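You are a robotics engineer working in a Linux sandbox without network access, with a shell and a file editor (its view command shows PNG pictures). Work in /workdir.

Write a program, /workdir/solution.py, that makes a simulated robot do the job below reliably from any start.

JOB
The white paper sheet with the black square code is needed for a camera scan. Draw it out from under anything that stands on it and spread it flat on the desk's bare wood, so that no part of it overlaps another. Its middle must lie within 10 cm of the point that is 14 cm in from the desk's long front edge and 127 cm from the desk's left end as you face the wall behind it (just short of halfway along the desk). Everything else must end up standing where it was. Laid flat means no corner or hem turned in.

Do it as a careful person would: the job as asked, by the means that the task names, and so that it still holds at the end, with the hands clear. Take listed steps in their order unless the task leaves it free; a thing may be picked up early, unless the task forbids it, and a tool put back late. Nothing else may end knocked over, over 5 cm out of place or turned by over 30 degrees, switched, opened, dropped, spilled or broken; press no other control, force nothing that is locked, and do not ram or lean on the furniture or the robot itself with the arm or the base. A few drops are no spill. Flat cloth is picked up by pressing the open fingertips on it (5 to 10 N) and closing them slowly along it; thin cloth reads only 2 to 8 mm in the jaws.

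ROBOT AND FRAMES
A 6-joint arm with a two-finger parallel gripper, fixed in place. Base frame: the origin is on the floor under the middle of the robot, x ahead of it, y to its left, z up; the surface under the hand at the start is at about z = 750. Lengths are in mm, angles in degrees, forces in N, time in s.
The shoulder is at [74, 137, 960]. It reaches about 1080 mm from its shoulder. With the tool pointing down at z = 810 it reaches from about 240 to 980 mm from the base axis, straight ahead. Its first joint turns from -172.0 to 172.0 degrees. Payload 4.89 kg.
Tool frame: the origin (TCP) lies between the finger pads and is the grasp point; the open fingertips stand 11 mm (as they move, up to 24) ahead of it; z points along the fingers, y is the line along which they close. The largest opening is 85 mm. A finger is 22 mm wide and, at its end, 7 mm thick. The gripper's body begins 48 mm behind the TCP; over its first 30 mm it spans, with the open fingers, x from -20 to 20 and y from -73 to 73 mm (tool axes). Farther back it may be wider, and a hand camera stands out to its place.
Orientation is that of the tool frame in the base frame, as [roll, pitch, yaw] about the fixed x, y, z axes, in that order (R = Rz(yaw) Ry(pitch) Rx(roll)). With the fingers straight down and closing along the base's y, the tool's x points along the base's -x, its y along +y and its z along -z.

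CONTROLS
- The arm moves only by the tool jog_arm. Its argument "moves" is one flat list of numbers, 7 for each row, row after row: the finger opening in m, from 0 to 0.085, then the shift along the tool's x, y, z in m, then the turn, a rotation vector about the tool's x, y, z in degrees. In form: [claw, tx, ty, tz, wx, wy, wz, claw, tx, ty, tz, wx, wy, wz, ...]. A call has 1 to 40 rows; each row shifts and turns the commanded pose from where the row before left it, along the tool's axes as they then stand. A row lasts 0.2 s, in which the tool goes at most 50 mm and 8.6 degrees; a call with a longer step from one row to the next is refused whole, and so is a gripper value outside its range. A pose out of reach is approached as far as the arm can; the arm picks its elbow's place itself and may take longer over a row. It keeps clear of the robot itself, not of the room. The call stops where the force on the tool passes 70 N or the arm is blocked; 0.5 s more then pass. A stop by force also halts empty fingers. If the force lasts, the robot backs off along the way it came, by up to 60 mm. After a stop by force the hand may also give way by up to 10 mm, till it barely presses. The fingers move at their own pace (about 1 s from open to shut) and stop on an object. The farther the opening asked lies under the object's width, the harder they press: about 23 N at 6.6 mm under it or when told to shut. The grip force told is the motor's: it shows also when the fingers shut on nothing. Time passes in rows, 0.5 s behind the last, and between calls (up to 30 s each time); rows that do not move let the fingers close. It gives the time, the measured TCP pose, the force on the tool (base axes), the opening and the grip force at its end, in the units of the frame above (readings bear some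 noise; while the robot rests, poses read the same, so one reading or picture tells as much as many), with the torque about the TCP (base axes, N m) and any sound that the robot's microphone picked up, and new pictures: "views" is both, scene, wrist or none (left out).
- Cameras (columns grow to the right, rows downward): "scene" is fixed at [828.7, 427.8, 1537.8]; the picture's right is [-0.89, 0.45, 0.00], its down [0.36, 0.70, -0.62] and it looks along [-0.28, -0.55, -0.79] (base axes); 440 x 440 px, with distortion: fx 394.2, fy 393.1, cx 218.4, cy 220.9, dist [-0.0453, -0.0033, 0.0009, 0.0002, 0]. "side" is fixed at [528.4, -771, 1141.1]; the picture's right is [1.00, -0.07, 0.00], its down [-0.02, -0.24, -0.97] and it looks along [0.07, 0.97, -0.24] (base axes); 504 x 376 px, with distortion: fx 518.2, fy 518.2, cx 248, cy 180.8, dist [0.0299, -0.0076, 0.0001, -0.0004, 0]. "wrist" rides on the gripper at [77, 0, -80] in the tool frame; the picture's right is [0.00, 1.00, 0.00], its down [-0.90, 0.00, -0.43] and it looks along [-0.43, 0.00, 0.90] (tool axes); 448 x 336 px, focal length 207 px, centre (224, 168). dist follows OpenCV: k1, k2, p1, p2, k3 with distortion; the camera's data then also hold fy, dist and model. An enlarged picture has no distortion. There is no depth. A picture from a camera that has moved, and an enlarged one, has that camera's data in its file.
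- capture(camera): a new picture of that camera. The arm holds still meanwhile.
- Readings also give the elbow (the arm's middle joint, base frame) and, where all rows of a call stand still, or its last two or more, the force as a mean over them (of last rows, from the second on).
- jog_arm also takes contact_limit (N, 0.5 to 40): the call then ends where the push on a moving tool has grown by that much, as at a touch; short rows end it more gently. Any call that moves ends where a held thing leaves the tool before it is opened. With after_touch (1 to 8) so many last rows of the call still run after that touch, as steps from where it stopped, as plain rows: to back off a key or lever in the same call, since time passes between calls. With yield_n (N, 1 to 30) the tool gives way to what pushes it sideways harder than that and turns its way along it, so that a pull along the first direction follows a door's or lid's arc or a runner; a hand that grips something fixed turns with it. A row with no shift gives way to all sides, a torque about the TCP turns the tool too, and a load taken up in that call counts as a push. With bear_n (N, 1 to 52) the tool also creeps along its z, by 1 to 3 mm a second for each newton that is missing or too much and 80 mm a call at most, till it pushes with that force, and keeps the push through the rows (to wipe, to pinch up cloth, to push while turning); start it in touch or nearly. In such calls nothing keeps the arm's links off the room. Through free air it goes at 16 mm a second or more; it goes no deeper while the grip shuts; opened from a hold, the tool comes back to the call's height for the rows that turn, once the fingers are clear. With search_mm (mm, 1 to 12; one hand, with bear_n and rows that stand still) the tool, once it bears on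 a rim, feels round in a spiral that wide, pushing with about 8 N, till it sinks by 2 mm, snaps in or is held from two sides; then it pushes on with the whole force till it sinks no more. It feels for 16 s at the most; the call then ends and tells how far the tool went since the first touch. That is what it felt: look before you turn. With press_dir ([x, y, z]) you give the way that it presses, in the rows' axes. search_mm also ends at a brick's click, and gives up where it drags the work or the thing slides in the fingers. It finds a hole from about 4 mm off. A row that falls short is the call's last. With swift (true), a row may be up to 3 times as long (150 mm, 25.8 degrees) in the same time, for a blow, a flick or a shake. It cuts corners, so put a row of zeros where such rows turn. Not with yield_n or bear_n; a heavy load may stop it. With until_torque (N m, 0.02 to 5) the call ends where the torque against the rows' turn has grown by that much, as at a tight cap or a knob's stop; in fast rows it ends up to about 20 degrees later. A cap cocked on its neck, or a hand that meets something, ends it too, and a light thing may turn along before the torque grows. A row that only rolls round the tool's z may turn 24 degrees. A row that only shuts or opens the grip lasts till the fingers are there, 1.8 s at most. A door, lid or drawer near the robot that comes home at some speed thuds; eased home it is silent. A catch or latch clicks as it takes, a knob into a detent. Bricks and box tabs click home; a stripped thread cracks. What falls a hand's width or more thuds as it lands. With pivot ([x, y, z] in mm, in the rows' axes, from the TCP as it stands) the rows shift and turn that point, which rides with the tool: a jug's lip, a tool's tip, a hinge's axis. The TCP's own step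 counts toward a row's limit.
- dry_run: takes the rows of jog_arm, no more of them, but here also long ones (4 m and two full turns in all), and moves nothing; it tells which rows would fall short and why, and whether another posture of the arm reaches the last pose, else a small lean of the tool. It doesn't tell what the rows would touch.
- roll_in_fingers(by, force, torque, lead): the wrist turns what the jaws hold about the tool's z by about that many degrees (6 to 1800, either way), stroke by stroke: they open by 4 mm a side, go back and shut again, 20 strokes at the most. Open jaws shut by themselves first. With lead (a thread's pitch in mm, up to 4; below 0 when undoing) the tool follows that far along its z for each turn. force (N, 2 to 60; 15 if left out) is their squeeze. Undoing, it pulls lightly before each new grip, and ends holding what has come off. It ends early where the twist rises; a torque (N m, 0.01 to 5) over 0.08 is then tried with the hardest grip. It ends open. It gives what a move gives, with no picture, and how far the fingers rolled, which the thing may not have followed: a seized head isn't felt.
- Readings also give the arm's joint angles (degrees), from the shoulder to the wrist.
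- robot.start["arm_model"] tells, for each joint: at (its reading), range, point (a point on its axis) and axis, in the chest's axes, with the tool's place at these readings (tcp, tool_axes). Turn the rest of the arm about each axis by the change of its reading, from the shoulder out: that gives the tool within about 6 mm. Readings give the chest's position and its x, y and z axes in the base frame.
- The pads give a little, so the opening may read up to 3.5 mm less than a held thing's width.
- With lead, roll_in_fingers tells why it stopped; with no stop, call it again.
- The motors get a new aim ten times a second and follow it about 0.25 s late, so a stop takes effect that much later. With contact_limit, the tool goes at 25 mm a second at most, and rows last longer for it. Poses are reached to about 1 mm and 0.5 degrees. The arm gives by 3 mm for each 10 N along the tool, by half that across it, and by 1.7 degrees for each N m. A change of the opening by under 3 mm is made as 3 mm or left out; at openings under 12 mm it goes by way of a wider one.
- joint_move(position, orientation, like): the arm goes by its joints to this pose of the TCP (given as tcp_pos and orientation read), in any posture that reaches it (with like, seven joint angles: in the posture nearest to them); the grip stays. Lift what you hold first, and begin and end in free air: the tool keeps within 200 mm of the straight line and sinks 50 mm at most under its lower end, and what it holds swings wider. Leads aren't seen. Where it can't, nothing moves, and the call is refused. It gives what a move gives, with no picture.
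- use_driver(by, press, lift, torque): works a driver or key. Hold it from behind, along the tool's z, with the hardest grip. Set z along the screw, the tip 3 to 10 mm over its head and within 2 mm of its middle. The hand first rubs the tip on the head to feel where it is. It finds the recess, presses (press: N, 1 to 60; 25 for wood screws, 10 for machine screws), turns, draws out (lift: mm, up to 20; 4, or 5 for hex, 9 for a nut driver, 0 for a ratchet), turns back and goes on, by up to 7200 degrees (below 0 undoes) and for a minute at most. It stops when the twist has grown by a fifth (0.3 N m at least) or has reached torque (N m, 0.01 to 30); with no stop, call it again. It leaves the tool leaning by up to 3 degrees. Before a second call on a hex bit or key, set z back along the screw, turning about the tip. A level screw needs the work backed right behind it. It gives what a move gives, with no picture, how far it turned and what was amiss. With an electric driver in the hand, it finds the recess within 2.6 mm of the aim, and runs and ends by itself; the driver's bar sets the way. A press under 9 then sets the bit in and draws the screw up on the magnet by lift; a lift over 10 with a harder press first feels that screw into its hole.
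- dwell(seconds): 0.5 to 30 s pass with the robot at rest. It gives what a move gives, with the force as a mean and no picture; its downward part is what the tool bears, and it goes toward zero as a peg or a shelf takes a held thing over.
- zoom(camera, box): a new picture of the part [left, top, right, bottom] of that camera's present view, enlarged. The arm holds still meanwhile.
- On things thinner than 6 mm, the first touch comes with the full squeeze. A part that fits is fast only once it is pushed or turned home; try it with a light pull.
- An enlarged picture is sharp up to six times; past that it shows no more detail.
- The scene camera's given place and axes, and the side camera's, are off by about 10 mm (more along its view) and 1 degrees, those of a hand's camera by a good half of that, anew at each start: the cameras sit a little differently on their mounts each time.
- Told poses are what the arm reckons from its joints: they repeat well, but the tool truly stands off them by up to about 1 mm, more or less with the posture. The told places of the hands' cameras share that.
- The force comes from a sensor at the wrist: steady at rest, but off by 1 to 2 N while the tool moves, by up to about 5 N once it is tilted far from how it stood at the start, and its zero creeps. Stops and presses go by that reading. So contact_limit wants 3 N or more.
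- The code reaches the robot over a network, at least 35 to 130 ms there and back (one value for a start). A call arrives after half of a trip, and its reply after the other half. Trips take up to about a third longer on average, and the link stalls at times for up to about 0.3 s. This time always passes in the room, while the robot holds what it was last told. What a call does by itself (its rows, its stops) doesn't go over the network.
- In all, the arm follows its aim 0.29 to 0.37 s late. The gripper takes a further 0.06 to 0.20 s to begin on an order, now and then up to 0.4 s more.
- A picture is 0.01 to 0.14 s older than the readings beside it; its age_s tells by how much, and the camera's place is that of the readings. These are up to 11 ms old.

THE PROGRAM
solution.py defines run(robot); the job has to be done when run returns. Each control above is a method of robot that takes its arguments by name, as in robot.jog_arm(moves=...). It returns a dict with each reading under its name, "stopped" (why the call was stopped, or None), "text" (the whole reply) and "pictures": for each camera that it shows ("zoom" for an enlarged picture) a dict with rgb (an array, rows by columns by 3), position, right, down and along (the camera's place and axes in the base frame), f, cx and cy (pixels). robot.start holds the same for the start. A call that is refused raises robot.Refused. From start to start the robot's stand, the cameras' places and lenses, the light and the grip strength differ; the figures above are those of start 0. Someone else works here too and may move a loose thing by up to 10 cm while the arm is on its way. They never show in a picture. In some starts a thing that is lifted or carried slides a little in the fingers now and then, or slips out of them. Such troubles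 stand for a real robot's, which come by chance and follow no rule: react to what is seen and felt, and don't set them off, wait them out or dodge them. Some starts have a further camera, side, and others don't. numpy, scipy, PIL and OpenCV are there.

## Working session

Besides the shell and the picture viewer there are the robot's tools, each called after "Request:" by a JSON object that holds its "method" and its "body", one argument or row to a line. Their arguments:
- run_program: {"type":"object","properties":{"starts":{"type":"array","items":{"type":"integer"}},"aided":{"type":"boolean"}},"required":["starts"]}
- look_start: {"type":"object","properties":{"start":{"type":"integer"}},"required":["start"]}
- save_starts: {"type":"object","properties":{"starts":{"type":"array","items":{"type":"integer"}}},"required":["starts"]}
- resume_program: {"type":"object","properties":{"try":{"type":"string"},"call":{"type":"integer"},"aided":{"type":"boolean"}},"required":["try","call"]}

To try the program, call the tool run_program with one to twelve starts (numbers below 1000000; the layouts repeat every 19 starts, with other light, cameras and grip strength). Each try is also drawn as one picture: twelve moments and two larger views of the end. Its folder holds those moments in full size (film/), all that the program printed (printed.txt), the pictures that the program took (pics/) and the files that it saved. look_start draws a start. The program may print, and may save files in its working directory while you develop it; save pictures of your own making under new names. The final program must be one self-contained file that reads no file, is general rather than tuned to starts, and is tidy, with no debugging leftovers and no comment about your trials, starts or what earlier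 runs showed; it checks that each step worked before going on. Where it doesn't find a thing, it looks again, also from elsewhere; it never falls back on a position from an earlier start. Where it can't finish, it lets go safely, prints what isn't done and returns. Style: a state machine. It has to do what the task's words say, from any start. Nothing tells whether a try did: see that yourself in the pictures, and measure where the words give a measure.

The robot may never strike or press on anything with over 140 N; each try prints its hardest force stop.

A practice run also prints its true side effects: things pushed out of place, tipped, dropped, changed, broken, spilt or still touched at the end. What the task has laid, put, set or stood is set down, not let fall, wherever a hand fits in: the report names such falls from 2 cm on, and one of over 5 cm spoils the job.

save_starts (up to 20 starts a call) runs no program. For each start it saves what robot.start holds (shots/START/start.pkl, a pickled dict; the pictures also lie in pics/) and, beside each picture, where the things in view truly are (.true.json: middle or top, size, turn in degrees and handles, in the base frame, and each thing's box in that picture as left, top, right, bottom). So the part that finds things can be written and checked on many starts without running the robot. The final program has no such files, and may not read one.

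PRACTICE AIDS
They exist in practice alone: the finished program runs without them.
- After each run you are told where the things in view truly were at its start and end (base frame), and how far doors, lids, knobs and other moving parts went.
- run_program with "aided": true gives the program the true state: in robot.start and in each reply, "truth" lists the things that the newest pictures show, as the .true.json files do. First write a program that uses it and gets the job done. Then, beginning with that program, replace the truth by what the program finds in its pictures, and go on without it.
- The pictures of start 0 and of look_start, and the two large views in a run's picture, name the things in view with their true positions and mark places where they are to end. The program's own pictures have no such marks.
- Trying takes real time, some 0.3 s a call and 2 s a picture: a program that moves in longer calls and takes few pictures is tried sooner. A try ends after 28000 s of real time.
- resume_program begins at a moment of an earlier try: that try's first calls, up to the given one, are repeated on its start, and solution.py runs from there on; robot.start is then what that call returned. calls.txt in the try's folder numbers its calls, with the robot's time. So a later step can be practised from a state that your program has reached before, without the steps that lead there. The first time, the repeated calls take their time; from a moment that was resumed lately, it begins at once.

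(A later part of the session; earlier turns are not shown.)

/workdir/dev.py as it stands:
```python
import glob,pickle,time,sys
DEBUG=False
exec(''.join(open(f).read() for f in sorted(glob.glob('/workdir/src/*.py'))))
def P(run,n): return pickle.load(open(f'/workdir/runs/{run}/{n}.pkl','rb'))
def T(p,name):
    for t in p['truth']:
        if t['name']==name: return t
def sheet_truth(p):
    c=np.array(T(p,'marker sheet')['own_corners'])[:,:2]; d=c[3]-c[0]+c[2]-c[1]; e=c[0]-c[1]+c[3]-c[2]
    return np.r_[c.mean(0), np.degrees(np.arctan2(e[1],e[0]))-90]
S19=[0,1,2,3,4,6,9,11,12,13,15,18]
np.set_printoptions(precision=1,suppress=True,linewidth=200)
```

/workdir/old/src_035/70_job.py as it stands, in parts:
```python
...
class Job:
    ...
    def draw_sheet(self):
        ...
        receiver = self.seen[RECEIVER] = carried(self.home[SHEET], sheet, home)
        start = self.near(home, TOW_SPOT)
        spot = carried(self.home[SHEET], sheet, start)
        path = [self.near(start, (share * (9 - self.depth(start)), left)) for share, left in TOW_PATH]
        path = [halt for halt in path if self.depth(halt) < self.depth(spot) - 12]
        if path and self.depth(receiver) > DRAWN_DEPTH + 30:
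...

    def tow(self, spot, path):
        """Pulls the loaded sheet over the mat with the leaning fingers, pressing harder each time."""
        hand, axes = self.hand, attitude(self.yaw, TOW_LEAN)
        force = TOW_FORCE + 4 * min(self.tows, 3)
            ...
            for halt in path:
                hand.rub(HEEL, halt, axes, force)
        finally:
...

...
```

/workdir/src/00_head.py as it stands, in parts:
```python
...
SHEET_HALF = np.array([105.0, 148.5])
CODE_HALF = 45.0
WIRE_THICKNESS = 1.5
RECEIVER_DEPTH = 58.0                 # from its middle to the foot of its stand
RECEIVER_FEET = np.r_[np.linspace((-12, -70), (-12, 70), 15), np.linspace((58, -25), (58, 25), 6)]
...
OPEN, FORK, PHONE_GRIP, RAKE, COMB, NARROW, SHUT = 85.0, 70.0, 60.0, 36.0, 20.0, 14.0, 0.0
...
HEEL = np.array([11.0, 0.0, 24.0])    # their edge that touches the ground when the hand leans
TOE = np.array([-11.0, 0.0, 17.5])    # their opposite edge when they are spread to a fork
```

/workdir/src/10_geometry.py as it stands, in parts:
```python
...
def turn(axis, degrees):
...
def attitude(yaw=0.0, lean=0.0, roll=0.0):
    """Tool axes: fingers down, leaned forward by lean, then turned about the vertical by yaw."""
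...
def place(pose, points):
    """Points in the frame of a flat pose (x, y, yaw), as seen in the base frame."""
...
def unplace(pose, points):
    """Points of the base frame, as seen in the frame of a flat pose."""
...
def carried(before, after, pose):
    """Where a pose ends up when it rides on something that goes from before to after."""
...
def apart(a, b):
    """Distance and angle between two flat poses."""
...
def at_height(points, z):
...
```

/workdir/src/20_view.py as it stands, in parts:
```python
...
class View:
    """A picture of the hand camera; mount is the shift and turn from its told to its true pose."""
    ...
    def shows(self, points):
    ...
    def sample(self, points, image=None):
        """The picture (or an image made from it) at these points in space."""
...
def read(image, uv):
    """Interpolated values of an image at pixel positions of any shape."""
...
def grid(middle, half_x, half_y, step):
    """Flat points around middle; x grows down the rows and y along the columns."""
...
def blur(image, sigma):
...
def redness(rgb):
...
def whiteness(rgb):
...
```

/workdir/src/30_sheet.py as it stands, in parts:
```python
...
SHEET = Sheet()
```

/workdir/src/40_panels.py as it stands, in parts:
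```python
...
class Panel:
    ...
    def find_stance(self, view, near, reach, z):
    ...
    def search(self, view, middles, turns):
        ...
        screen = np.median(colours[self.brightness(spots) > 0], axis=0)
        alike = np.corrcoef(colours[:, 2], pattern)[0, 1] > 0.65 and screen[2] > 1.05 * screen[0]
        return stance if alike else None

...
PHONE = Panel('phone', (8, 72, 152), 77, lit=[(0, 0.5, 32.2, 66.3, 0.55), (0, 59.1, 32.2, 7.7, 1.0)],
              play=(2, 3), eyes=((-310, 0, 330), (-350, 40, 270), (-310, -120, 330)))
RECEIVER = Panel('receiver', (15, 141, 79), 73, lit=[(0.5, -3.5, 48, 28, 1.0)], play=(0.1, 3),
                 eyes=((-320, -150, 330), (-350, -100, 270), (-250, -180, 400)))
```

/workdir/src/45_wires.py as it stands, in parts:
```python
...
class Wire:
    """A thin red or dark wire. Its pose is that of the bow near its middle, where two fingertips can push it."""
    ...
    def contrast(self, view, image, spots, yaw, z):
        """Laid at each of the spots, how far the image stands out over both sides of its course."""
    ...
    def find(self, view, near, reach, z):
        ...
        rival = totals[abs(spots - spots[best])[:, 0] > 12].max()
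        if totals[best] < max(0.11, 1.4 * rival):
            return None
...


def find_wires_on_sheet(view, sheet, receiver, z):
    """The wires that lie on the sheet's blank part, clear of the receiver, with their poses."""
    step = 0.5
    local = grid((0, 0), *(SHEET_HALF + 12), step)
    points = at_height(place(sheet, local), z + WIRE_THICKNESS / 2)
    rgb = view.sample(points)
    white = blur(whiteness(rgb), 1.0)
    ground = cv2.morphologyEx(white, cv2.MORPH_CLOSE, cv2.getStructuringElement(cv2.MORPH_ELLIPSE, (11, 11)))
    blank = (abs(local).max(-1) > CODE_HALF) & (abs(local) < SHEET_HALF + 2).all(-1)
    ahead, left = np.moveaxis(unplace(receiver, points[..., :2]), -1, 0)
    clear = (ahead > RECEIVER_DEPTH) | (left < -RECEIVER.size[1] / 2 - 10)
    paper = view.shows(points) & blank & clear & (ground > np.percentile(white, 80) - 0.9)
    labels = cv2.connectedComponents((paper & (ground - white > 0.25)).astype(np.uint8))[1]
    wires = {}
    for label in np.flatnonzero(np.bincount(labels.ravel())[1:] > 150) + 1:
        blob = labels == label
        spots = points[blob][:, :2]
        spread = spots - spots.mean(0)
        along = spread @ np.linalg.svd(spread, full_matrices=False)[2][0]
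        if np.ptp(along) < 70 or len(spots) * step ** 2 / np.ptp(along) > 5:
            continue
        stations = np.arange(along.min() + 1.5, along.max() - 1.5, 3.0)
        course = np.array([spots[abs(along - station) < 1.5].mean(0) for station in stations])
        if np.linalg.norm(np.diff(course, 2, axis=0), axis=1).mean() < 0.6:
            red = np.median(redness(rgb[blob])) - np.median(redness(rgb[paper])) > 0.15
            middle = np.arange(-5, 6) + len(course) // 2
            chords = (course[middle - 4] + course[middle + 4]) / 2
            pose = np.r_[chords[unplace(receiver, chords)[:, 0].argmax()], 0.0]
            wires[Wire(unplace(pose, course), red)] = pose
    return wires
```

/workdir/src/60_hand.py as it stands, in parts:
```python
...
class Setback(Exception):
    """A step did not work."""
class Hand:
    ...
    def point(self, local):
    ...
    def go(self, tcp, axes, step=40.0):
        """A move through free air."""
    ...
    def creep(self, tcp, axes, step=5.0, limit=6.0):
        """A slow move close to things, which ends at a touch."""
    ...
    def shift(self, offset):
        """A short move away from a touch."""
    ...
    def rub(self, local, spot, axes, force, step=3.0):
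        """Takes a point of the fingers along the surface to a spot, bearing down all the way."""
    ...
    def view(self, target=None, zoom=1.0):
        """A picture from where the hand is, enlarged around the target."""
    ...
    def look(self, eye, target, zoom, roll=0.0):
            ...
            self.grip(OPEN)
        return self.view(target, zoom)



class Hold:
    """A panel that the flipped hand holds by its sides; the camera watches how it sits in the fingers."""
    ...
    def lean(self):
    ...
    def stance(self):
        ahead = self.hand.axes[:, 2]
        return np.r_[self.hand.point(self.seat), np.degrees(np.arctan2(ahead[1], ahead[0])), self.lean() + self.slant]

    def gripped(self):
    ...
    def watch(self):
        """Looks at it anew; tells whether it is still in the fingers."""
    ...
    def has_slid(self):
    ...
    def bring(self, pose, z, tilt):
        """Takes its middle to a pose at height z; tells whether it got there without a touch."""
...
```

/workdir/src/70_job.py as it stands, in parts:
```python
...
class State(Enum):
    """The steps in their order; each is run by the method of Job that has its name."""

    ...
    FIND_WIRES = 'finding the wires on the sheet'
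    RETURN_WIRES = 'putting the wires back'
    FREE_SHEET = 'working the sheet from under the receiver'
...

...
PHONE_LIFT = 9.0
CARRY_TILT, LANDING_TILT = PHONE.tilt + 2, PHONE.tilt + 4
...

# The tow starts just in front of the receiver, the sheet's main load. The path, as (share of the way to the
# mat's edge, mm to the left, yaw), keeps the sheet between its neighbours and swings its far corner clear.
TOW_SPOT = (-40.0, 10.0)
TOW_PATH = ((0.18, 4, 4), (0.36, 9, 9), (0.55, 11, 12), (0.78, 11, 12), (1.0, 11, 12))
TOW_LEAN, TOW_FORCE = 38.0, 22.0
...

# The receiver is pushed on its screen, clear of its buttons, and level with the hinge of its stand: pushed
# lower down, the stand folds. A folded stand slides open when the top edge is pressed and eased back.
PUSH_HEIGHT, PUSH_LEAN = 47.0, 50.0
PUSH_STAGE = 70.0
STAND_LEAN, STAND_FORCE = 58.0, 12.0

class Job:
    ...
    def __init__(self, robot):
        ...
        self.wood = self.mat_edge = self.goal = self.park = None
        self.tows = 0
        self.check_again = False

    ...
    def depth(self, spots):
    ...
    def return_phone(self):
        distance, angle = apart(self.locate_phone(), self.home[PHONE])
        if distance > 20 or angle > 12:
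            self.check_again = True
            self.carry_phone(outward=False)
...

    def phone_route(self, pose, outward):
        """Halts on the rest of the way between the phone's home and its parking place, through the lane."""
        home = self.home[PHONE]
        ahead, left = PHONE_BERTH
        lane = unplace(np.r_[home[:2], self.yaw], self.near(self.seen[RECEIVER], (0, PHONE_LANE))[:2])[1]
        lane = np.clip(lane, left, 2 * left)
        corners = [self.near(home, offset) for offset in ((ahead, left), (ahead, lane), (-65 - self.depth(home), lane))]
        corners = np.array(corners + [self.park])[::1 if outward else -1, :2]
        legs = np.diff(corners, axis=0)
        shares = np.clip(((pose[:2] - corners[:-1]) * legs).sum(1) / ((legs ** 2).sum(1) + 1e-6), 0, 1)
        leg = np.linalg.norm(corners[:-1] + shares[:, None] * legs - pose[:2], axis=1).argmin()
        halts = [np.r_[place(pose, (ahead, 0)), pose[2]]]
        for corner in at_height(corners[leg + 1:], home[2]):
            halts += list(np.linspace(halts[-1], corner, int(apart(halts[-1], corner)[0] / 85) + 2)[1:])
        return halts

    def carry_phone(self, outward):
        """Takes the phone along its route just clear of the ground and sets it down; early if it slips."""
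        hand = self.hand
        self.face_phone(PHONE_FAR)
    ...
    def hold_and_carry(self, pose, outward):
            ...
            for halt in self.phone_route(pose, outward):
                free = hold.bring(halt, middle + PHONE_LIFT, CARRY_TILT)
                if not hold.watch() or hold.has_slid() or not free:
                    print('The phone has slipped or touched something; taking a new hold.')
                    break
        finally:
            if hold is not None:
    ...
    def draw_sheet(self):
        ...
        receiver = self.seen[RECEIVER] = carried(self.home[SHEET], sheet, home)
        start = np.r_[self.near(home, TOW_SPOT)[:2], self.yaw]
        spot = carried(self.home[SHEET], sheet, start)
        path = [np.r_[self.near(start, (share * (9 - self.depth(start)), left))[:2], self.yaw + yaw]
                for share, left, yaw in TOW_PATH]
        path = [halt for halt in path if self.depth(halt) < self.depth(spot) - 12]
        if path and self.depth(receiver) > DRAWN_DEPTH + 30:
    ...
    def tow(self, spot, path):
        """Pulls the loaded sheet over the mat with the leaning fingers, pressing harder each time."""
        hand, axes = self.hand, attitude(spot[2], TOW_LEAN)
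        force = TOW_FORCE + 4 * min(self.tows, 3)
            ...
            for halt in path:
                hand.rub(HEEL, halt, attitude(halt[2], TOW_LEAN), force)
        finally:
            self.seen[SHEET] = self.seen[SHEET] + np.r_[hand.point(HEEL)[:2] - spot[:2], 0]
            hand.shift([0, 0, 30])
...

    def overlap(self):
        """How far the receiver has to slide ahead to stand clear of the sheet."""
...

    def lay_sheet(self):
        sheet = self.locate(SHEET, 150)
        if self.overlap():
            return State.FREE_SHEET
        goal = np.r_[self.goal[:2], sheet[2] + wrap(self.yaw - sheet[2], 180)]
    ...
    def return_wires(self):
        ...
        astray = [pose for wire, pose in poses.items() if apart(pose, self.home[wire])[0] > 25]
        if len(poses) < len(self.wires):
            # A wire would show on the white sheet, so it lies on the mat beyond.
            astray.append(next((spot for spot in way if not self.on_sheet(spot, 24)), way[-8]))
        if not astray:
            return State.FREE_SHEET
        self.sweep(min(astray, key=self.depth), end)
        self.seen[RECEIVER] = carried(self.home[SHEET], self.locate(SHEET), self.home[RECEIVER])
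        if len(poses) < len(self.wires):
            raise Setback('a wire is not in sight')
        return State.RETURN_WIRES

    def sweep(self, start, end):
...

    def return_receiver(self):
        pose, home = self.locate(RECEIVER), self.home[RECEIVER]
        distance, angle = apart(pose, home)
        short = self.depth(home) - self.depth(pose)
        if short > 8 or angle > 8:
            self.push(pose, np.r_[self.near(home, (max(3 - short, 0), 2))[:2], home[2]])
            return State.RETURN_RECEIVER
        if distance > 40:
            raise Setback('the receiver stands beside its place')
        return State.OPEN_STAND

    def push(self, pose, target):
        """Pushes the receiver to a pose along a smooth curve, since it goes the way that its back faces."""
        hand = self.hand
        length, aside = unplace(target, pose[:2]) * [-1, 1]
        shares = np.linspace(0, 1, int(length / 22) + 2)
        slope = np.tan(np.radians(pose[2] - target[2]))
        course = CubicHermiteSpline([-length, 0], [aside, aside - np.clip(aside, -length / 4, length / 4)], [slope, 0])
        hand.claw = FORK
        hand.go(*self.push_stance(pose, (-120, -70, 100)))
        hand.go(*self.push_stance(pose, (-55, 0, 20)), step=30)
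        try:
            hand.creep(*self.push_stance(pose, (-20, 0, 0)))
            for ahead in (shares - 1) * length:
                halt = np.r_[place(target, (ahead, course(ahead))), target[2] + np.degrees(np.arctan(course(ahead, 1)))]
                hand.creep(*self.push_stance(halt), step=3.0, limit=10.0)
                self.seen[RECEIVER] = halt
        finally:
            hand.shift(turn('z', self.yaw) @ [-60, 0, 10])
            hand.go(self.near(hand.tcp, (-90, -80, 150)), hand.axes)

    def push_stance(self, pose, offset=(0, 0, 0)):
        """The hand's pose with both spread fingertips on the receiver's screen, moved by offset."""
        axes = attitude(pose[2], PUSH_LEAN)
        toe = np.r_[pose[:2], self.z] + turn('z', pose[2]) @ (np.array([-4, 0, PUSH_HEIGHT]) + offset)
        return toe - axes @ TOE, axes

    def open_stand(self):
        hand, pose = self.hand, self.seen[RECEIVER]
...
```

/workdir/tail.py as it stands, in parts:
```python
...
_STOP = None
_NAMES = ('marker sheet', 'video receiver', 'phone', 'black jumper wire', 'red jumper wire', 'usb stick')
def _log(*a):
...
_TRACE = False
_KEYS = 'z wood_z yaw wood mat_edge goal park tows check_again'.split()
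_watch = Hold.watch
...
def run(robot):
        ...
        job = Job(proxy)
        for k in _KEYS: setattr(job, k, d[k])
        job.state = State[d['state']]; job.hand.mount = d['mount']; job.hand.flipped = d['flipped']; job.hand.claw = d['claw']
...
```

```bash
cd /workdir; python show.py /tmp/a.png 2 1.7 039_start7:279,287 039_start0:371 039_start8:$(ls runs/039_start8/v*.pkl | tail -1 | grep -o 'v[0-9]*' | tr -d v); ./lg.sh 039_start0 342 370 pv | cut -c1-200 | grep -v capture
```

```text
(1142, 1524, 3)
 held True [858.8 32.4 837. -3. 79.3] seat [17.3 0.1 -1.2] -0.9
343 604.6 jog [902.3,32.1,818.5] [179.4,-80.2,-2.3] F [8.5,3.3,-0.5] op 72.2 23.2 {c5.0} STOP12 phone(906,32,836 y-3 t80) video(940,153,793 y1 t73)
 held True [904.4 31.9 836.8 -2.9 79.4] seat [18.4 0.1 -1.1] -0.8
345 605.8 jog [902.7,31.7,818.0] [-178.8,-81.9,-4.5] F [9.0,3.3,0.1] op 72.2 22.6 {c5.0} phone(906,31,835 y-3 t81) video(940,153,793 y1 t73)
346 607.7 jog [902.6,31.6,811.3] [-179.4,-81.9,-3.9] F [8.4,3.2,1.3] op 72.2 23.2 {c3.0} STOP7 phone(906,31,829 y-3 t81) video(940,153,793 y1 t73)
 held True [904.5 31.7 828.9 -3.3 81.1] seat [17.7 -0.3 -0.6] -0.8
348 609.3 jog [902.6,31.6,811.4] [-179.3,-81.9,-4.0] F [8.4,3.2,1.5] op 85.1 0.2 
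349 611.2 jog [824.3,36.3,822.8] [-179.3,-81.9,-4.0] F [9.1,3.1,1.0] op 85.1 0.0 
350 613.0 jog [710.5,41.1,878.6] [-179.6,-77.9,-3.4] F [8.6,2.8,1.4] op 85.1 0.1 
=== call 350 RETURN_PHONE
351 614.0 jog [711.1,42.1,879.9] [-179.6,-77.9,-3.4] F [8.4,3.0,1.0] op 85.1 0.1 
352 zoom phone(909,31,829 y-6 t79) video(940,153,793 y1 t73) 
353 615.5 jog [714.4,50.9,878.4] [-179.5,-77.9,-6.0] F [8.5,2.1,1.4] op 85.1 0.1 
354 zoom phone(909,31,829 y-6 t79) video(940,153,793 y1 t73) 
355 617.6 jog [795.5,40.3,832.2] [-179.6,-78.0,-5.5] F [7.5,3.3,1.2] op 85.1 0.1 
356 zoom phone(909,31,829 y-6 t79) video(940,153,793 y1 t73) 
357 623.4 jog [902.7,32.0,809.5] [-179.6,-78.0,-6.0] F [8.0,3.2,1.1] op 85.1 0.0 {c6.0} phone(909,31,829 y-6 t79) video(940,153,793 y1 t73)
358 624.8 jog [902.6,32.1,809.5] [-179.5,-78.0,-6.1] F [7.5,3.1,1.0] op 72.2 22.8 
 held True [907.4 30.9 828.6 -5.6 78.5] seat [19.7 0.7 0.8] 0.5
360 626.2 jog [905.2,31.9,816.4] [179.7,-78.7,-5.6] F [5.1,2.8,-1.9] op 72.2 23.1 {c5.0} phone(911,31,836 y-6 t79) video(940,153,793 y1 t73)
 held True [909.7 31.2 835.5 -5.9 79.2] seat [19.6 0.2 0.7] 0.5
362 627.9 jog [915.6,32.6,818.6] [179.3,-78.4,-3.1] F [8.7,3.1,-0.7] op 72.2 22.3 {c5.0} STOP5 phone(921,32,838 y-4 t81) video(940,153,793 y1 t73)
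 held True [918.4 32.4 837.7 -3.8 81.6] seat [19.3 0.1 -1.1] 3.2
364 629.0 jog [915.8,32.6,815.2] [-179.8,-77.9,-3.5] F [8.0,3.1,-0.4] op 72.2 23.4 {c5.0} phone(921,32,834 y-3 t81) video(940,153,793 y1 t73)
365 630.8 jog [915.4,32.2,809.8] [-179.3,-78.0,-4.1] F [7.7,2.9,2.4] op 72.2 22.4 {c3.0} STOP6 phone(921,32,829 y-3 t81) video(940,153,793 y1 t73)
 held True [918.9 32. 828.8 -3.4 81.3] seat [19.3 -0.1 -0.5] 3.3
367 632.2 jog [915.4,32.3,809.8] [178.5,-77.8,-1.9] F [8.0,3.2,1.8] op 85.1 0.1 
368 634.1 jog [838.0,36.1,826.4] [178.5,-77.8,-1.9] F [9.2,2.9,1.0] op 85.1 0.0 
369 635.9 jog [724.3,44.7,878.7] [-179.3,-77.9,-4.5] F [8.6,2.9,1.2] op 85.1 0.1 
=== call 369 RETURN_PHONE
370 636.9 jog [724.3,45.4,879.4] [-179.3,-77.9,-4.5] F [8.7,3.3,0.9] op 85.1 0.1 
```

View /tmp/a.png

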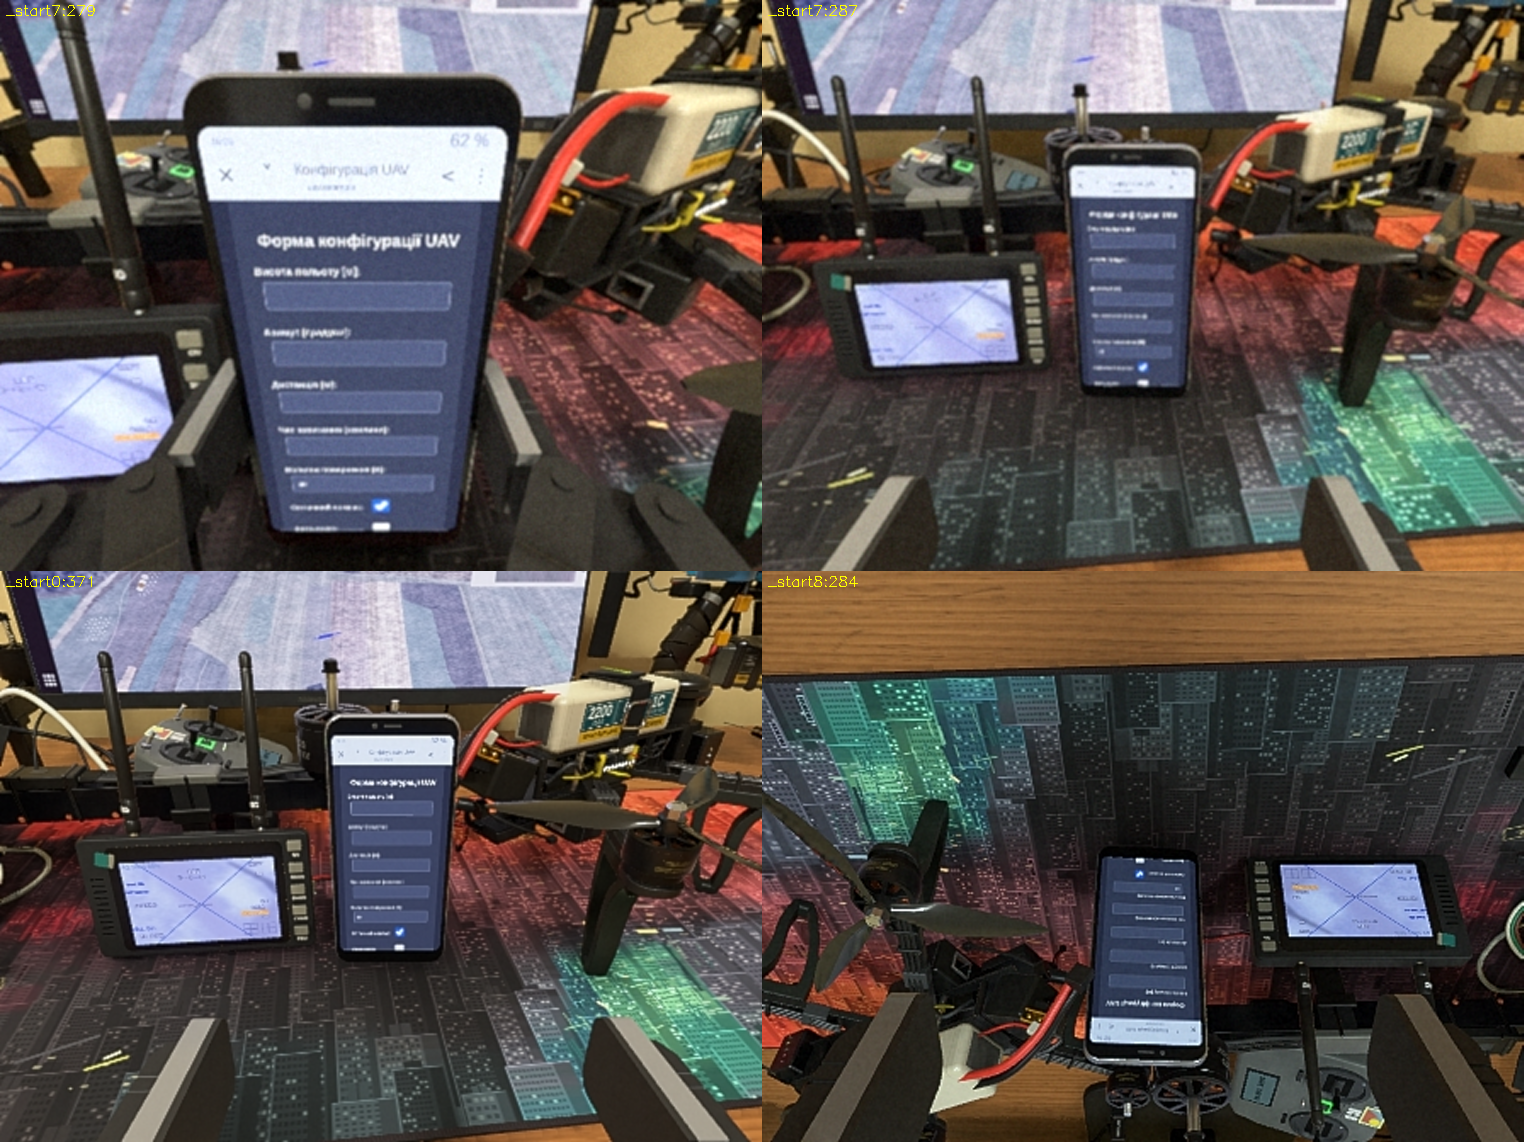

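```bash
cd /workdir; cat > t23.py <<'E'
exec(open('dev.py').read())
import re,os
for run in sorted(os.listdir('runs')):
    if not re.match(r'03[59]_',run): continue
    js=sorted(glob.glob(f'runs/{run}/j*.pkl'))
    for a,b in zip(js,js[1:]):
        d=pickle.load(open(a,'rb'))
        if d['state']!='RETURN_WIRES': continue
        n0,n1=int(a[-7:-4]),int(b[-7:-4])
        wires=[Wire(*w) for w in d['wires']]
        end=min((d['home'][w.name] for w in wires),key=lambda p:p[0])
        way=np.linspace(carried(d['home']['sheet'],d['seen']['sheet'],end),end,41); middle=way[20]
        for n in range(n0+1,min(n1+1,n0+7)):
            if not os.path.exists(f'runs/{run}/v{n:03d}.pkl'): continue
            p=P(run,'v%03d'%n); view=View(p,d['mount']); out=[]
            for w in wires:
                rgb = blur(view.rgb, 0.8)
                image = redness(rgb) if w.red else -np.log(rgb.max(-1) + 20)
                spots = grid(middle, apart(middle,end)[0]+20, 18, 1.0).reshape(-1, 2)
                yaws = middle[2] + np.arange(-36, 37, 1.5)
                halves = (np.array_split(w.contrast(view, image, spots, yaw, d['z']), 2, axis=1) for yaw in yaws)
                scores = np.array([[f.mean(1), s.mean(1)] for f, s in halves])
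                totals = scores.max(0).mean(0); best = totals.argmax()
                rival = totals[abs(spots - spots[best])[:, 0] > 12].max()
                t=T(p,'red jumper wire' if w.red else 'black jumper wire')
                out.append('%s h=%.2f,%.2f riv %.2f at %s yaws %s true %s %s'%(w.name[:3],*scores.max(0)[:,best],rival,spots[best].round(),yaws[scores[:,:,best].argmax(0)].round(),t and t['centre'][:2],'ACC' if totals[best]>=max(.11,1.4*rival) else '-'))
            print(run[:3],run[-1],n,' | '.join(out).replace('. ',' ').replace('.0,',',').replace('.0]',']').replace('.]',']'))
E
python t23.py
```

```text
035 0 93 dar h=0.30,0.30 riv 0.11 at [884  89] yaws [-1 -1] true [876, 82] ACC | red h=0.30,0.30 riv 0.08 at [895  88] yaws [ 1 -1] true [886, 80] ACC
035 0 124 dar h=0.23,0.27 riv 0.08 at [1016   87] yaws [14  7] true [1007, 78] ACC | red h=0.23,0.22 riv 0.04 at [1019   86] yaws [11  5] true [1010, 77] ACC
035 2 93 dar h=0.30,0.30 riv 0.11 at [885  38] yaws [-1  1] true [875, 33] ACC | red h=0.30,0.30 riv 0.07 at [897  36] yaws [ 1 -1] true [886, 30] ACC
035 2 124 dar h=0.15,0.22 riv 0.05 at [1016   35] yaws [16  5] true [1004, 29] ACC | red h=0.20,0.16 riv 0.04 at [1018   34] yaws [11  4] true [1007, 27] ACC
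035 5 93 dar h=0.30,0.30 riv 0.10 at [886  38] yaws [-1  1] true [876, 31] ACC | red h=0.30,0.30 riv 0.08 at [897  36] yaws [-1  1] true [887, 28] ACC
035 5 124 dar h=0.14,0.21 riv 0.05 at [1023   31] yaws [ -5 -20] true [1007, 31] ACC | red h=0.19,0.20 riv 0.06 at [1018   32] yaws [11  2] true [1006, 24] ACC
035 7 111 dar h=0.30,0.30 riv 0.10 at [888 -13] yaws [ 1 -1] true [878, -20] ACC
035 7 142 dar h=0.16,0.19 riv 0.05 at [1014  -18] yaws [-2 -7] true [1002, -23] ACC
035 8 110 dar h=0.30,0.30 riv 0.12 at [888  40] yaws [-1 -1] true [879, 33] ACC | red h=0.30,0.30 riv 0.08 at [899  39] yaws [ 1 -1] true [889, 31] ACC
035 8 141 dar h=0.19,0.23 riv 0.07 at [1020   34] yaws [ 8 -5] true [1006, 29] ACC | red h=0.21,0.21 riv 0.05 at [1017   34] yaws [14  4] true [1006, 25] ACC
039 0 93 dar h=0.30,0.30 riv 0.09 at [883  87] yaws [0 0] true [874, 80] ACC | red h=0.30,0.30 riv 0.08 at [893  84] yaws [0 0] true [884, 77] ACC
039 0 124 dar h=0.19,0.28 riv 0.08 at [1013   81] yaws [ 6 -7] true [1001, 76] ACC | red h=0.22,0.23 riv 0.05 at [1015   80] yaws [ 0 -7] true [1003, 73] ACC
039 2 93 dar h=0.30,0.30 riv 0.08 at [888  32] yaws [-0 -0] true [876, 28] ACC | red h=0.30,0.30 riv 0.07 at [898  30] yaws [-0 -0] true [887, 25] ACC
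039 2 124 dar h=0.19,0.20 riv 0.07 at [1018   32] yaws [12  3] true [1006, 26] ACC | red h=0.19,0.22 riv 0.04 at [1021   30] yaws [ 7 -0] true [1009, 24] ACC
039 4 94 dar h=0.30,0.30 riv 0.11 at [882 -13] yaws [-0 -0] true [875, -21] ACC | red h=0.30,0.30 riv 0.08 at [893 -15] yaws [-0 -0] true [885, -24] ACC
039 4 125 dar h=0.15,0.21 riv 0.07 at [1011  -16] yaws [  4 -11] true [1000, -22] ACC | red h=0.19,0.26 riv 0.04 at [1013  -19] yaws [ -5 -12] true [1002, -26] ACC
039 5 93 dar h=0.30,0.30 riv 0.10 at [884  38] yaws [-0  1] true [875, 31] ACC | red h=0.30,0.30 riv 0.08 at [895  32] yaws [-0 -0] true [885, 29] ACC
039 5 124 dar h=0.14,0.22 riv 0.05 at [1017   33] yaws [  4 -11] true [1004, 30] ACC | red h=0.22,0.25 riv 0.05 at [1018   30] yaws [-2 -6] true [1007, 27] ACC
039 7 97 dar h=0.30,0.30 riv 0.09 at [884 -13] yaws [-0 -0] true [876, -19] ACC
039 7 128 dar h=0.15,0.21 riv 0.05 at [1014  -20] yaws [  3 -11] true [1002, -24] ACC
039 8 93 dar h=0.30,0.30 riv 0.13 at [885  38] yaws [-0 -0] true [877, 31] ACC | red h=0.30,0.30 riv 0.08 at [895  33] yaws [-0 -0] true [887, 28] ACC
039 8 124 dar h=0.22,0.23 riv 0.07 at [1013   33] yaws [ 4 -6] true [1001, 27] ACC | red h=0.25,0.24 riv 0.05 at [1015   28] yaws [-3 -9] true [1004, 25] ACC
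```

```bash
cd /workdir; cat > t24.py <<'E'
exec(open('dev.py').read())
from PIL import Image
ims=[]
for run,j,ns in (('039_start7',89,(91,93,95)),('039_start8',89,(91,))):
  d=P(run,'j%03d'%j)
  for n in ns:
    view=View(P(run,'v%03d'%n),d['mount']); sheet=d['seen']['sheet']; receiver=d['seen']['receiver']; z=d['z']
    step = 0.5
    local = grid((0, 0), *(SHEET_HALF + 12), step)
    points = at_height(place(sheet, local), z + WIRE_THICKNESS / 2)
    rgb = view.sample(points)
    white = blur(whiteness(rgb), 1.0)
    ground = cv2.morphologyEx(white, cv2.MORPH_CLOSE, cv2.getStructuringElement(cv2.MORPH_ELLIPSE, (11, 11)))
    blank = (abs(local).max(-1) > CODE_HALF) & (abs(local) < SHEET_HALF + 2).all(-1)
    ahead, left = np.moveaxis(unplace(receiver, points[..., :2]), -1, 0)
    clear = (ahead > RECEIVER_DEPTH) | (left < -RECEIVER.size[1] / 2 - 10)
    paper = view.shows(points) & blank & clear & (ground > np.percentile(white, 80) - 0.9)
    m=(paper & (ground - white > 0.25))
    o=rgb.copy(); o2=rgb.copy(); o2[~paper]*=0.4; o2[m]=(0,255,0)
    ims.append(np.concatenate([o[330:,250:],o2[330:,250:]],1).astype(np.uint8))
Image.fromarray(cv2.resize(np.concatenate(ims,0),None,fx=1.7,fy=1.7)).save('/tmp/a.png')
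E
python t24.py
```

```text
(no output)
```

View /tmp/a.png

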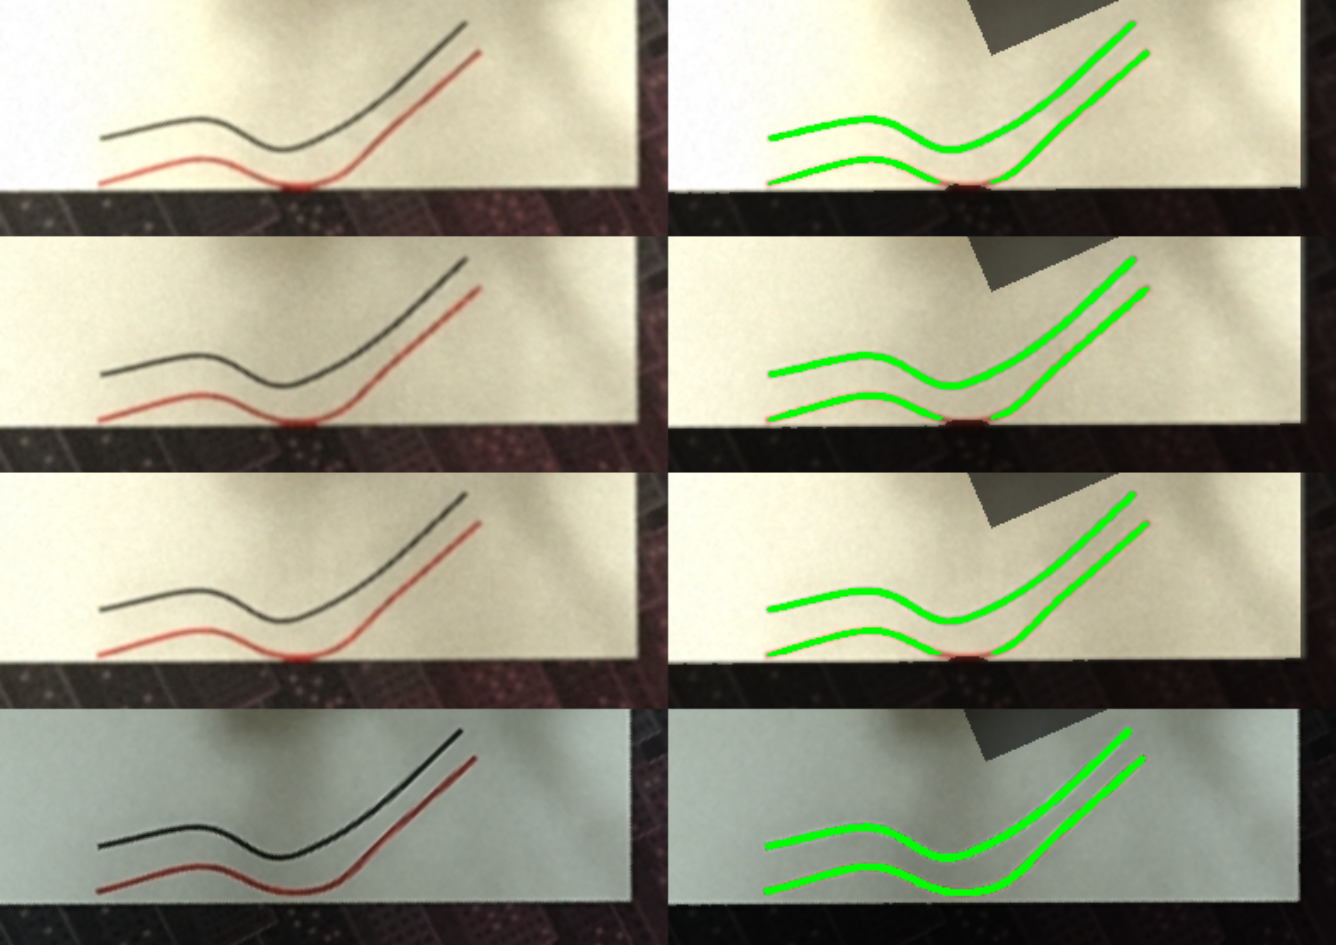

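```bash
cd /workdir; cp -r src old/src_039; python - <<'E'
import re
def sub(f,a,b):
    s=open(f).read(); assert s.count(a)==1,(f,a,s.count(a)); open(f,'w').write(s.replace(a,b))
f='src/45_wires.py'
s=open(f).read()
i=s.index('def find_wires_on_sheet')
s=s[:i]+'''def find_wires_on_sheet(view, sheet, receiver, z):
    """The wires that lie on the sheet's blank part, clear of the receiver, with their poses."""
    step = 0.5
    local = grid((0, 0), *(SHEET_HALF + 12), step)
    points = at_height(place(sheet, local), z + WIRE_THICKNESS / 2)
    rgb = blur(view.sample(points), 1.0)
    white = whiteness(rgb)
    disc = cv2.getStructuringElement(cv2.MORPH_ELLIPSE, (11, 11))
    ground = cv2.morphologyEx(white, cv2.MORPH_CLOSE, disc)
    ahead, left = np.moveaxis(unplace(receiver, points[..., :2]), -1, 0)
    clear = (ahead > RECEIVER_DEPTH) | (left < -RECEIVER.size[1] / 2 - 10)
    clear &= view.shows(points) & (abs(local).max(-1) > CODE_HALF)
    paper = (abs(local) < SHEET_HALF + 2).all(-1) & (ground > np.percentile(white, 80) - 0.9)
    reddish = cv2.morphologyEx(rgb[..., 0] - rgb[..., 1], cv2.MORPH_TOPHAT, disc) > 22
    dark = paper & (ground - white > 0.25) & (blur(reddish.astype(np.float32), 1.0) < 0.02)
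    wires = {}
    for red, mask in ((False, dark), (True, reddish)):
        labels = cv2.connectedComponents((mask & clear).astype(np.uint8))[1]
        for label in np.flatnonzero(np.bincount(labels.ravel())[1:] > 150) + 1:
            course = thin_course(points[labels == label][:, :2], step)
            if course is not None and paper[labels == label].mean() > 0.5:
                middle = np.arange(-5, 6) + len(course) // 2
                chords = (course[middle - 4] + course[middle + 4]) / 2
                pose = np.r_[chords[unplace(receiver, chords)[:, 0].argmax()], 0.0]
                wires[Wire(unplace(pose, course), red)] = pose
    return wires


'''
s=s.replace('def find_wires_on_sheet','''def thin_course(spots, step):
    """The middle line of a patch of spots that lie step apart, if it is long, thin and smooth; else None."""
    spread = spots - spots.mean(0)
    along = spread @ np.linalg.svd(spread, full_matrices=False)[2][0]
    if np.ptp(along) < 70 or len(spots) * step ** 2 / np.ptp(along) > 5:
        return None
    stations = np.arange(along.min() + 1.5, along.max() - 1.5, 3.0)
    course = np.array([spots[abs(along - station) < 1.5].mean(0) for station in stations])
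    return course if np.linalg.norm(np.diff(course, 2, axis=0), axis=1).mean() < 0.6 else None


def find_wires_on_sheet''')
s=s.replace("if totals[best] < max(0.11, 1.4 * rival):","if totals[best] < max(0.11, 1.4 * rival) or scores[:, :, best].max(0).min() < 0.08:")
open(f,'w').write(s)
sub('src/40_panels.py',"screen[2] > 1.05 * screen[0]","screen[2] > min(1.05 * screen[0], 245)")
E
cat > t25.py <<'E'
exec(open('dev.py').read())
import re,os
for run in sorted(os.listdir('runs')):
    if not re.match(r'0(3[159]|4[1-9]|[5-9].)_',run): continue
    js=sorted(glob.glob(f'runs/{run}/j*.pkl'))
    for a,b in zip(js,js[1:]):
        d=pickle.load(open(a,'rb'))
        if d['state']!='FIND_WIRES': continue
        for n in range(int(a[-7:-4])+1,int(b[-7:-4])+1):
            if not os.path.exists(f'runs/{run}/v{n:03d}.pkl'): continue
            p=P(run,'v%03d'%n); w=find_wires_on_sheet(View(p,d['mount']),d['seen']['sheet'],d['seen']['receiver'],d['z'])
            print(run,n,[(k.name[:3],len(k.course),v[:2].round().tolist()) for k,v in w.items()])
d=P('039_start7','j222')
for n in (224,226,228,230,232,234):
    print(RECEIVER.find_stance(View(P('039_start7','v%03d'%n),d['mount']),d['seen']['receiver'],30,d['z']))
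E
python t25.py; cat t20.py | head -40
```

```text
031_start3 90 [('dar', 37, [885.0, 88.0]), ('red', 39, [895.0, 89.0])]
035_start0 91 [('dar', 37, [885.0, 90.0]), ('red', 39, [896.0, 85.0])]
035_start2 91 [('dar', 37, [886.0, 39.0]), ('red', 39, [897.0, 39.0])]
035_start5 91 [('dar', 37, [886.0, 37.0]), ('red', 39, [897.0, 38.0])]
035_start7 105 [('dar', 37, [888.0, -14.0]), ('red', 39, [899.0, -17.0])]
035_start7 107 [('dar', 37, [888.0, -14.0]), ('red', 39, [899.0, -16.0])]
035_start7 109 [('dar', 37, [888.0, -13.0]), ('red', 39, [899.0, -13.0])]
035_start8 108 [('dar', 37, [887.0, 40.0]), ('red', 39, [897.0, 41.0])]
039_start0 91 [('dar', 37, [883.0, 87.0]), ('red', 39, [893.0, 85.0])]
039_start2 91 [('dar', 37, [887.0, 33.0]), ('red', 38, [897.0, 34.0])]
039_start4 92 [('dar', 38, [883.0, -12.0]), ('red', 39, [893.0, -19.0])]
039_start5 91 [('dar', 37, [884.0, 38.0]), ('red', 38, [895.0, 35.0])]
039_start7 91 [('dar', 37, [885.0, -12.0]), ('red', 39, [896.0, -15.0])]
039_start7 93 [('dar', 37, [885.0, -12.0]), ('red', 39, [896.0, -15.0])]
039_start7 95 [('dar', 37, [885.0, -12.0]), ('red', 39, [896.0, -18.0])]
039_start8 91 [('dar', 37, [885.0, 38.0]), ('red', 39, [895.0, 33.0])]
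[938.   58.  793.3   1.1  72.8]
[937.8  58.1 793.3   1.1  73.3]
[938.1  58.  793.3   1.1  72.3]
[938.1  57.8 793.3   1.1  72.6]
[938.1  58.  793.3   1.1  73.4]
[937.7  58.2 793.3   1.1  73.3]
from dev import *
from PIL import Image
ims=[]
for r,j,ns in (('023_start1','023_start1',(89,91,93,95)),('023_start3','023_start3',(89,99,101)),('027_start3','023_start3',(90,)),('025_start3','023_start3',(90,)),('026_start1','023_start1',(90,))):
    d=P(j,'j087')
    for n in ns:
        v=View(P(r,'v%03d'%n),d['mount'])
        f=find_wires_on_sheet(v,d['seen']['sheet'],d['seen']['receiver'],d['z'])
        print(r,n,[(w.name,len(w.course),p) for w,p in f.items()])
        im=cv2.resize(v.rgb.astype(np.uint8),None,fx=1,fy=1)
        for w,p in f.items():
            for u in v.pixels(at_height(place(p,w.course),754)): cv2.circle(im,tuple(u.round().astype(int)),1,(0,255,0),-1)
        ims.append(im)
Image.fromarray(np.hstack(ims)).save('pics/a.png')
```

```bash
cd /workdir; python - <<'E'
def sub(a,b,f='src/70_job.py'):
    s=open(f).read(); assert s.count(a)==1,(f,a,s.count(a)); open(f,'w').write(s.replace(a,b))
sub("""# The tow starts just in front of the receiver, the sheet's main load. The path, as (share of the way to the
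# mat's edge, mm to the left, yaw), keeps the sheet between its neighbours and swings its far corner clear.
""","""# The tow starts just in front of the receiver, the sheet's main load. The path, as (share of the way to the
# mat's edge, mm to the left), keeps the sheet between its neighbours. A twist of the fingers would crease it.
""")
sub("TOW_PATH = ((0.18, 4, 4), (0.36, 9, 9), (0.55, 11, 12), (0.78, 11, 12), (1.0, 11, 12))",
    "TOW_PATH = ((0.15, 8), (0.36, 16), (0.55, 18), (0.78, 15), (1.0, 11))")
sub("""        start = np.r_[self.near(home, TOW_SPOT)[:2], self.yaw]
        spot = carried(self.home[SHEET], sheet, start)
        path = [np.r_[self.near(start, (share * (9 - self.depth(start)), left))[:2], self.yaw + yaw]
                for share, left, yaw in TOW_PATH]
""","""        start = self.near(home, TOW_SPOT)
        spot = carried(self.home[SHEET], sheet, start)[:2]
        path = [self.near(start, (share * (9 - self.depth(start)), left)) for share, left in TOW_PATH]
""")
sub("hand, axes = self.hand, attitude(spot[2], TOW_LEAN)","hand, axes = self.hand, attitude(self.yaw, TOW_LEAN)")
sub("hand.rub(HEEL, halt, attitude(halt[2], TOW_LEAN), force)","hand.rub(HEEL, halt, axes, force)")
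sub("np.r_[hand.point(HEEL)[:2] - spot[:2], 0]","np.r_[hand.point(HEEL)[:2] - spot, 0]")
sub("""# The receiver is pushed on its screen, clear of its buttons, and level with the hinge of its stand: pushed
# lower down, the stand folds. A folded stand slides open when the top edge is pressed and eased back.
PUSH_HEIGHT, PUSH_LEAN = 47.0, 50.0
PUSH_STAGE = 70.0
""","""# The receiver is pushed on its screen, clear of its buttons, as (ahead, up, lean). On paper its stand sticks
# and folds, so a low push keeps the load off it; on the mat a high push slides it open. So does pressing on
# the top edge and easing that back.
LOW_PUSH, HIGH_PUSH = (-12.0, 20.0, 42.0), (-4.0, 47.0, 50.0)
PULL = 90.0
""")
s=open('src/70_job.py').read()
i,j=s.index("    def overlap(self):"),s.index("    def lay_sheet(self):")
s=s[:i]+'''    def is_loaded(self):
        return self.on_sheet(place(self.seen[RECEIVER], RECEIVER_FEET), 4)

    def free_sheet(self):
        """Pushes the receiver home along the sheet and draws the sheet out again, till the two have parted."""
        receiver, sheet, home = self.locate(RECEIVER), self.locate(SHEET, 150), self.home[RECEIVER]
        if not self.is_loaded():
            return State.RETURN_RECEIVER
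        if self.depth(receiver) < self.depth(home) - 20:
            self.push(receiver, np.r_[self.near(home, (3, 10))[:2], home[2]], LOW_PUSH)
        else:
            spots = self.press_spots(sheet)
            spot = spots[np.linalg.norm((spots - receiver[:2]) * [0.3, 1], axis=1).argmin()]
            drawn = np.r_[self.near(sheet, (-PULL, 4))[:2], sheet[2]]
            self.slide(sheet, spot, [drawn], 10.0)
            self.seen[RECEIVER] = (receiver + carried(sheet, drawn, receiver)) / 2
        return State.FREE_SHEET

'''+s[j:]
i,j=s.index("    def return_receiver(self):"),s.index("    def open_stand(self):")
s=s[:i]+'''    def return_receiver(self):
        pose, home = self.locate(RECEIVER), self.home[RECEIVER]
        distance, angle = apart(pose, home)
        short = self.depth(home) - self.depth(pose)
        if short > 8 or angle > 8:
            target = np.r_[self.near(home, (max(3 - short, 0), 5))[:2], home[2]]
            self.push(pose, target, LOW_PUSH if self.is_loaded() else HIGH_PUSH)
            return State.RETURN_RECEIVER
        if distance > 40:
            raise Setback('the receiver stands beside its place')
        return State.OPEN_STAND

    def push(self, pose, target, manner):
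        """Pushes the receiver to a pose along a smooth curve, since it goes the way that its back faces."""
        hand = self.hand
        length, aside = unplace(target, pose[:2]) * [-1, 1]
        rest = aside - np.clip(aside, -length / 4, length / 4)
        course = CubicHermiteSpline([-length, 0], [aside, rest], [np.tan(np.radians(pose[2] - target[2])), 0])

        def stance(pose, ahead=0.0, left=0.0, up=0.0):
            axes = attitude(pose[2], manner[2])
            toe = np.r_[place(pose, (manner[0] + ahead, left)), self.z + manner[1] + up]
            return toe - axes @ TOE, axes
        hand.claw = FORK
        hand.go(*stance(pose, -120, -70, 110))
        hand.go(*stance(pose, -55, 0, 25), step=30)
        try:
            hand.creep(*stance(pose, -20))
            for ahead in np.linspace(-length, 0, int(length / 22) + 2):
                heading = np.degrees(np.arctan(course(ahead, 1)))
                halt = np.r_[place(target, (ahead, course(ahead))), target[2] + heading]
                hand.creep(*stance(halt), step=3.0, limit=10.0)
                self.seen[RECEIVER] = halt
        finally:
            hand.shift(turn('z', self.yaw) @ [-60, 0, 15])
            hand.go(self.near(hand.tcp, (-90, -80, 150)), hand.axes)

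'''+s[j:]
open('src/70_job.py','w').write(s)
sub("        if self.overlap():\n","        if self.is_loaded():\n")
# wires
sub("""        if len(poses) < len(self.wires):
            # A wire would show on the white sheet, so it lies on the mat beyond.
            astray.append(next((spot for spot in way if not self.on_sheet(spot, 24)), way[-8]))
        if not astray:
            return State.FREE_SHEET
        self.sweep(min(astray, key=self.depth), end)
        self.seen[RECEIVER] = carried(self.home[SHEET], self.locate(SHEET), self.home[RECEIVER])
        if len(poses) < len(self.wires):
            raise Setback('a wire is not in sight')
        return State.RETURN_WIRES
""","""        missing = len(poses) < len(self.wires)
        if missing and self.setbacks[State.RETURN_WIRES] < 2:
            # A wire would show on the white sheet, so it lies on the mat beyond.
            astray.append(next((spot for spot in way if not self.on_sheet(spot, 24)), way[-8]))
        if astray:
            self.sweep(min(astray, key=self.depth), end)
            self.seen[RECEIVER] = carried(self.home[SHEET], self.locate(SHEET), self.home[RECEIVER])
        if missing:
            raise Setback('a wire is not in sight')
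        return State.RETURN_WIRES if astray else State.FREE_SHEET
""")
# phone
sub("        self.tows = 0\n","        self.tows = self.bumps = 0\n")
sub("        if distance > 20 or angle > 12:\n            self.check_again","        if distance > min(15 + 6 * self.bumps, 35) or angle > 12:\n            self.check_again")
s=open('src/70_job.py').read()
i,j=s.index("    def phone_route(self"),s.index("    def carry_phone(self")
s=s[:i]+'''    def phone_route(self, pose, outward):
        """Halts on the rest of the way between the phone's home and its parking place, through the lane."""
        home = self.home[PHONE]
        ahead, left = PHONE_BERTH
        room = unplace(np.r_[home[:2], self.yaw], self.near(self.seen[RECEIVER], (0, PHONE_LANE))[:2])[1]
        lane = np.clip(room, left, 2 * left + 4 * self.bumps)
        offsets = ((ahead, left), (ahead, lane), (-65 - self.depth(home), lane))
        corners = np.array([self.near(home, offset) for offset in offsets] + [self.park])[:, :2]
        corners = corners if outward else corners[::-1]
        legs = np.diff(corners, axis=0)
        shares = np.clip(((pose[:2] - corners[:-1]) * legs).sum(1) / ((legs ** 2).sum(1) + 1e-6), 0, 1)
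        joins = corners[:-1] + shares[:, None] * legs
        leg = np.linalg.norm(joins - pose[:2], axis=1).argmin()
        halts = [np.r_[place(pose, (ahead if outward else 0, 0)), pose[2]]]
        for corner in at_height(np.r_[joins[leg:leg + 1], corners[leg + 1:]], home[2]):
            halts += list(np.linspace(halts[-1], corner, int(apart(halts[-1], corner)[0] / 85) + 2)[1:])
        return halts

'''+s[j:]
open('src/70_job.py','w').write(s)
sub("""                free = hold.bring(halt, middle + PHONE_LIFT, CARRY_TILT)
                if not hold.watch() or hold.has_slid() or not free:
                    print('The phone has slipped or touched something; taking a new hold.')
                    break
""","""                before = hand.tcp
                if not hold.bring(halt, middle + PHONE_LIFT, CARRY_TILT):
                    self.bumps += 1
                    back = (before - hand.tcp) * [1, 1, 0]
                    hand.shift(back * 10 / max(np.linalg.norm(back), 10))
                    hold.watch()
                    print('The phone has touched something; taking a new hold.')
                    break
                if not hold.watch() or hold.has_slid():
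                    print('The phone has slipped; taking a new hold.')
                    break
""")
sub("tows check_again","tows bumps check_again",'tail.py')
sub("for k in _KEYS: setattr(job, k, d[k])","for k in _KEYS: setattr(job, k, d.get(k, 0))",'tail.py')
sub("""        return np.r_[self.hand.point(self.seat), np.degrees(np.arctan2(ahead[1], ahead[0])), self.lean() + self.slant]
""","""        yaw = np.degrees(np.arctan2(ahead[1], ahead[0]))
        return np.r_[self.hand.point(self.seat), yaw, self.lean() + self.slant]
""",'src/60_hand.py')
sub("        return self.view(target, zoom)\n\n\n\n","        return self.view(target, zoom)\n\n\n",'src/60_hand.py')
E
python mk.py dev trace
```

```text
1291 lines; longest 113
```

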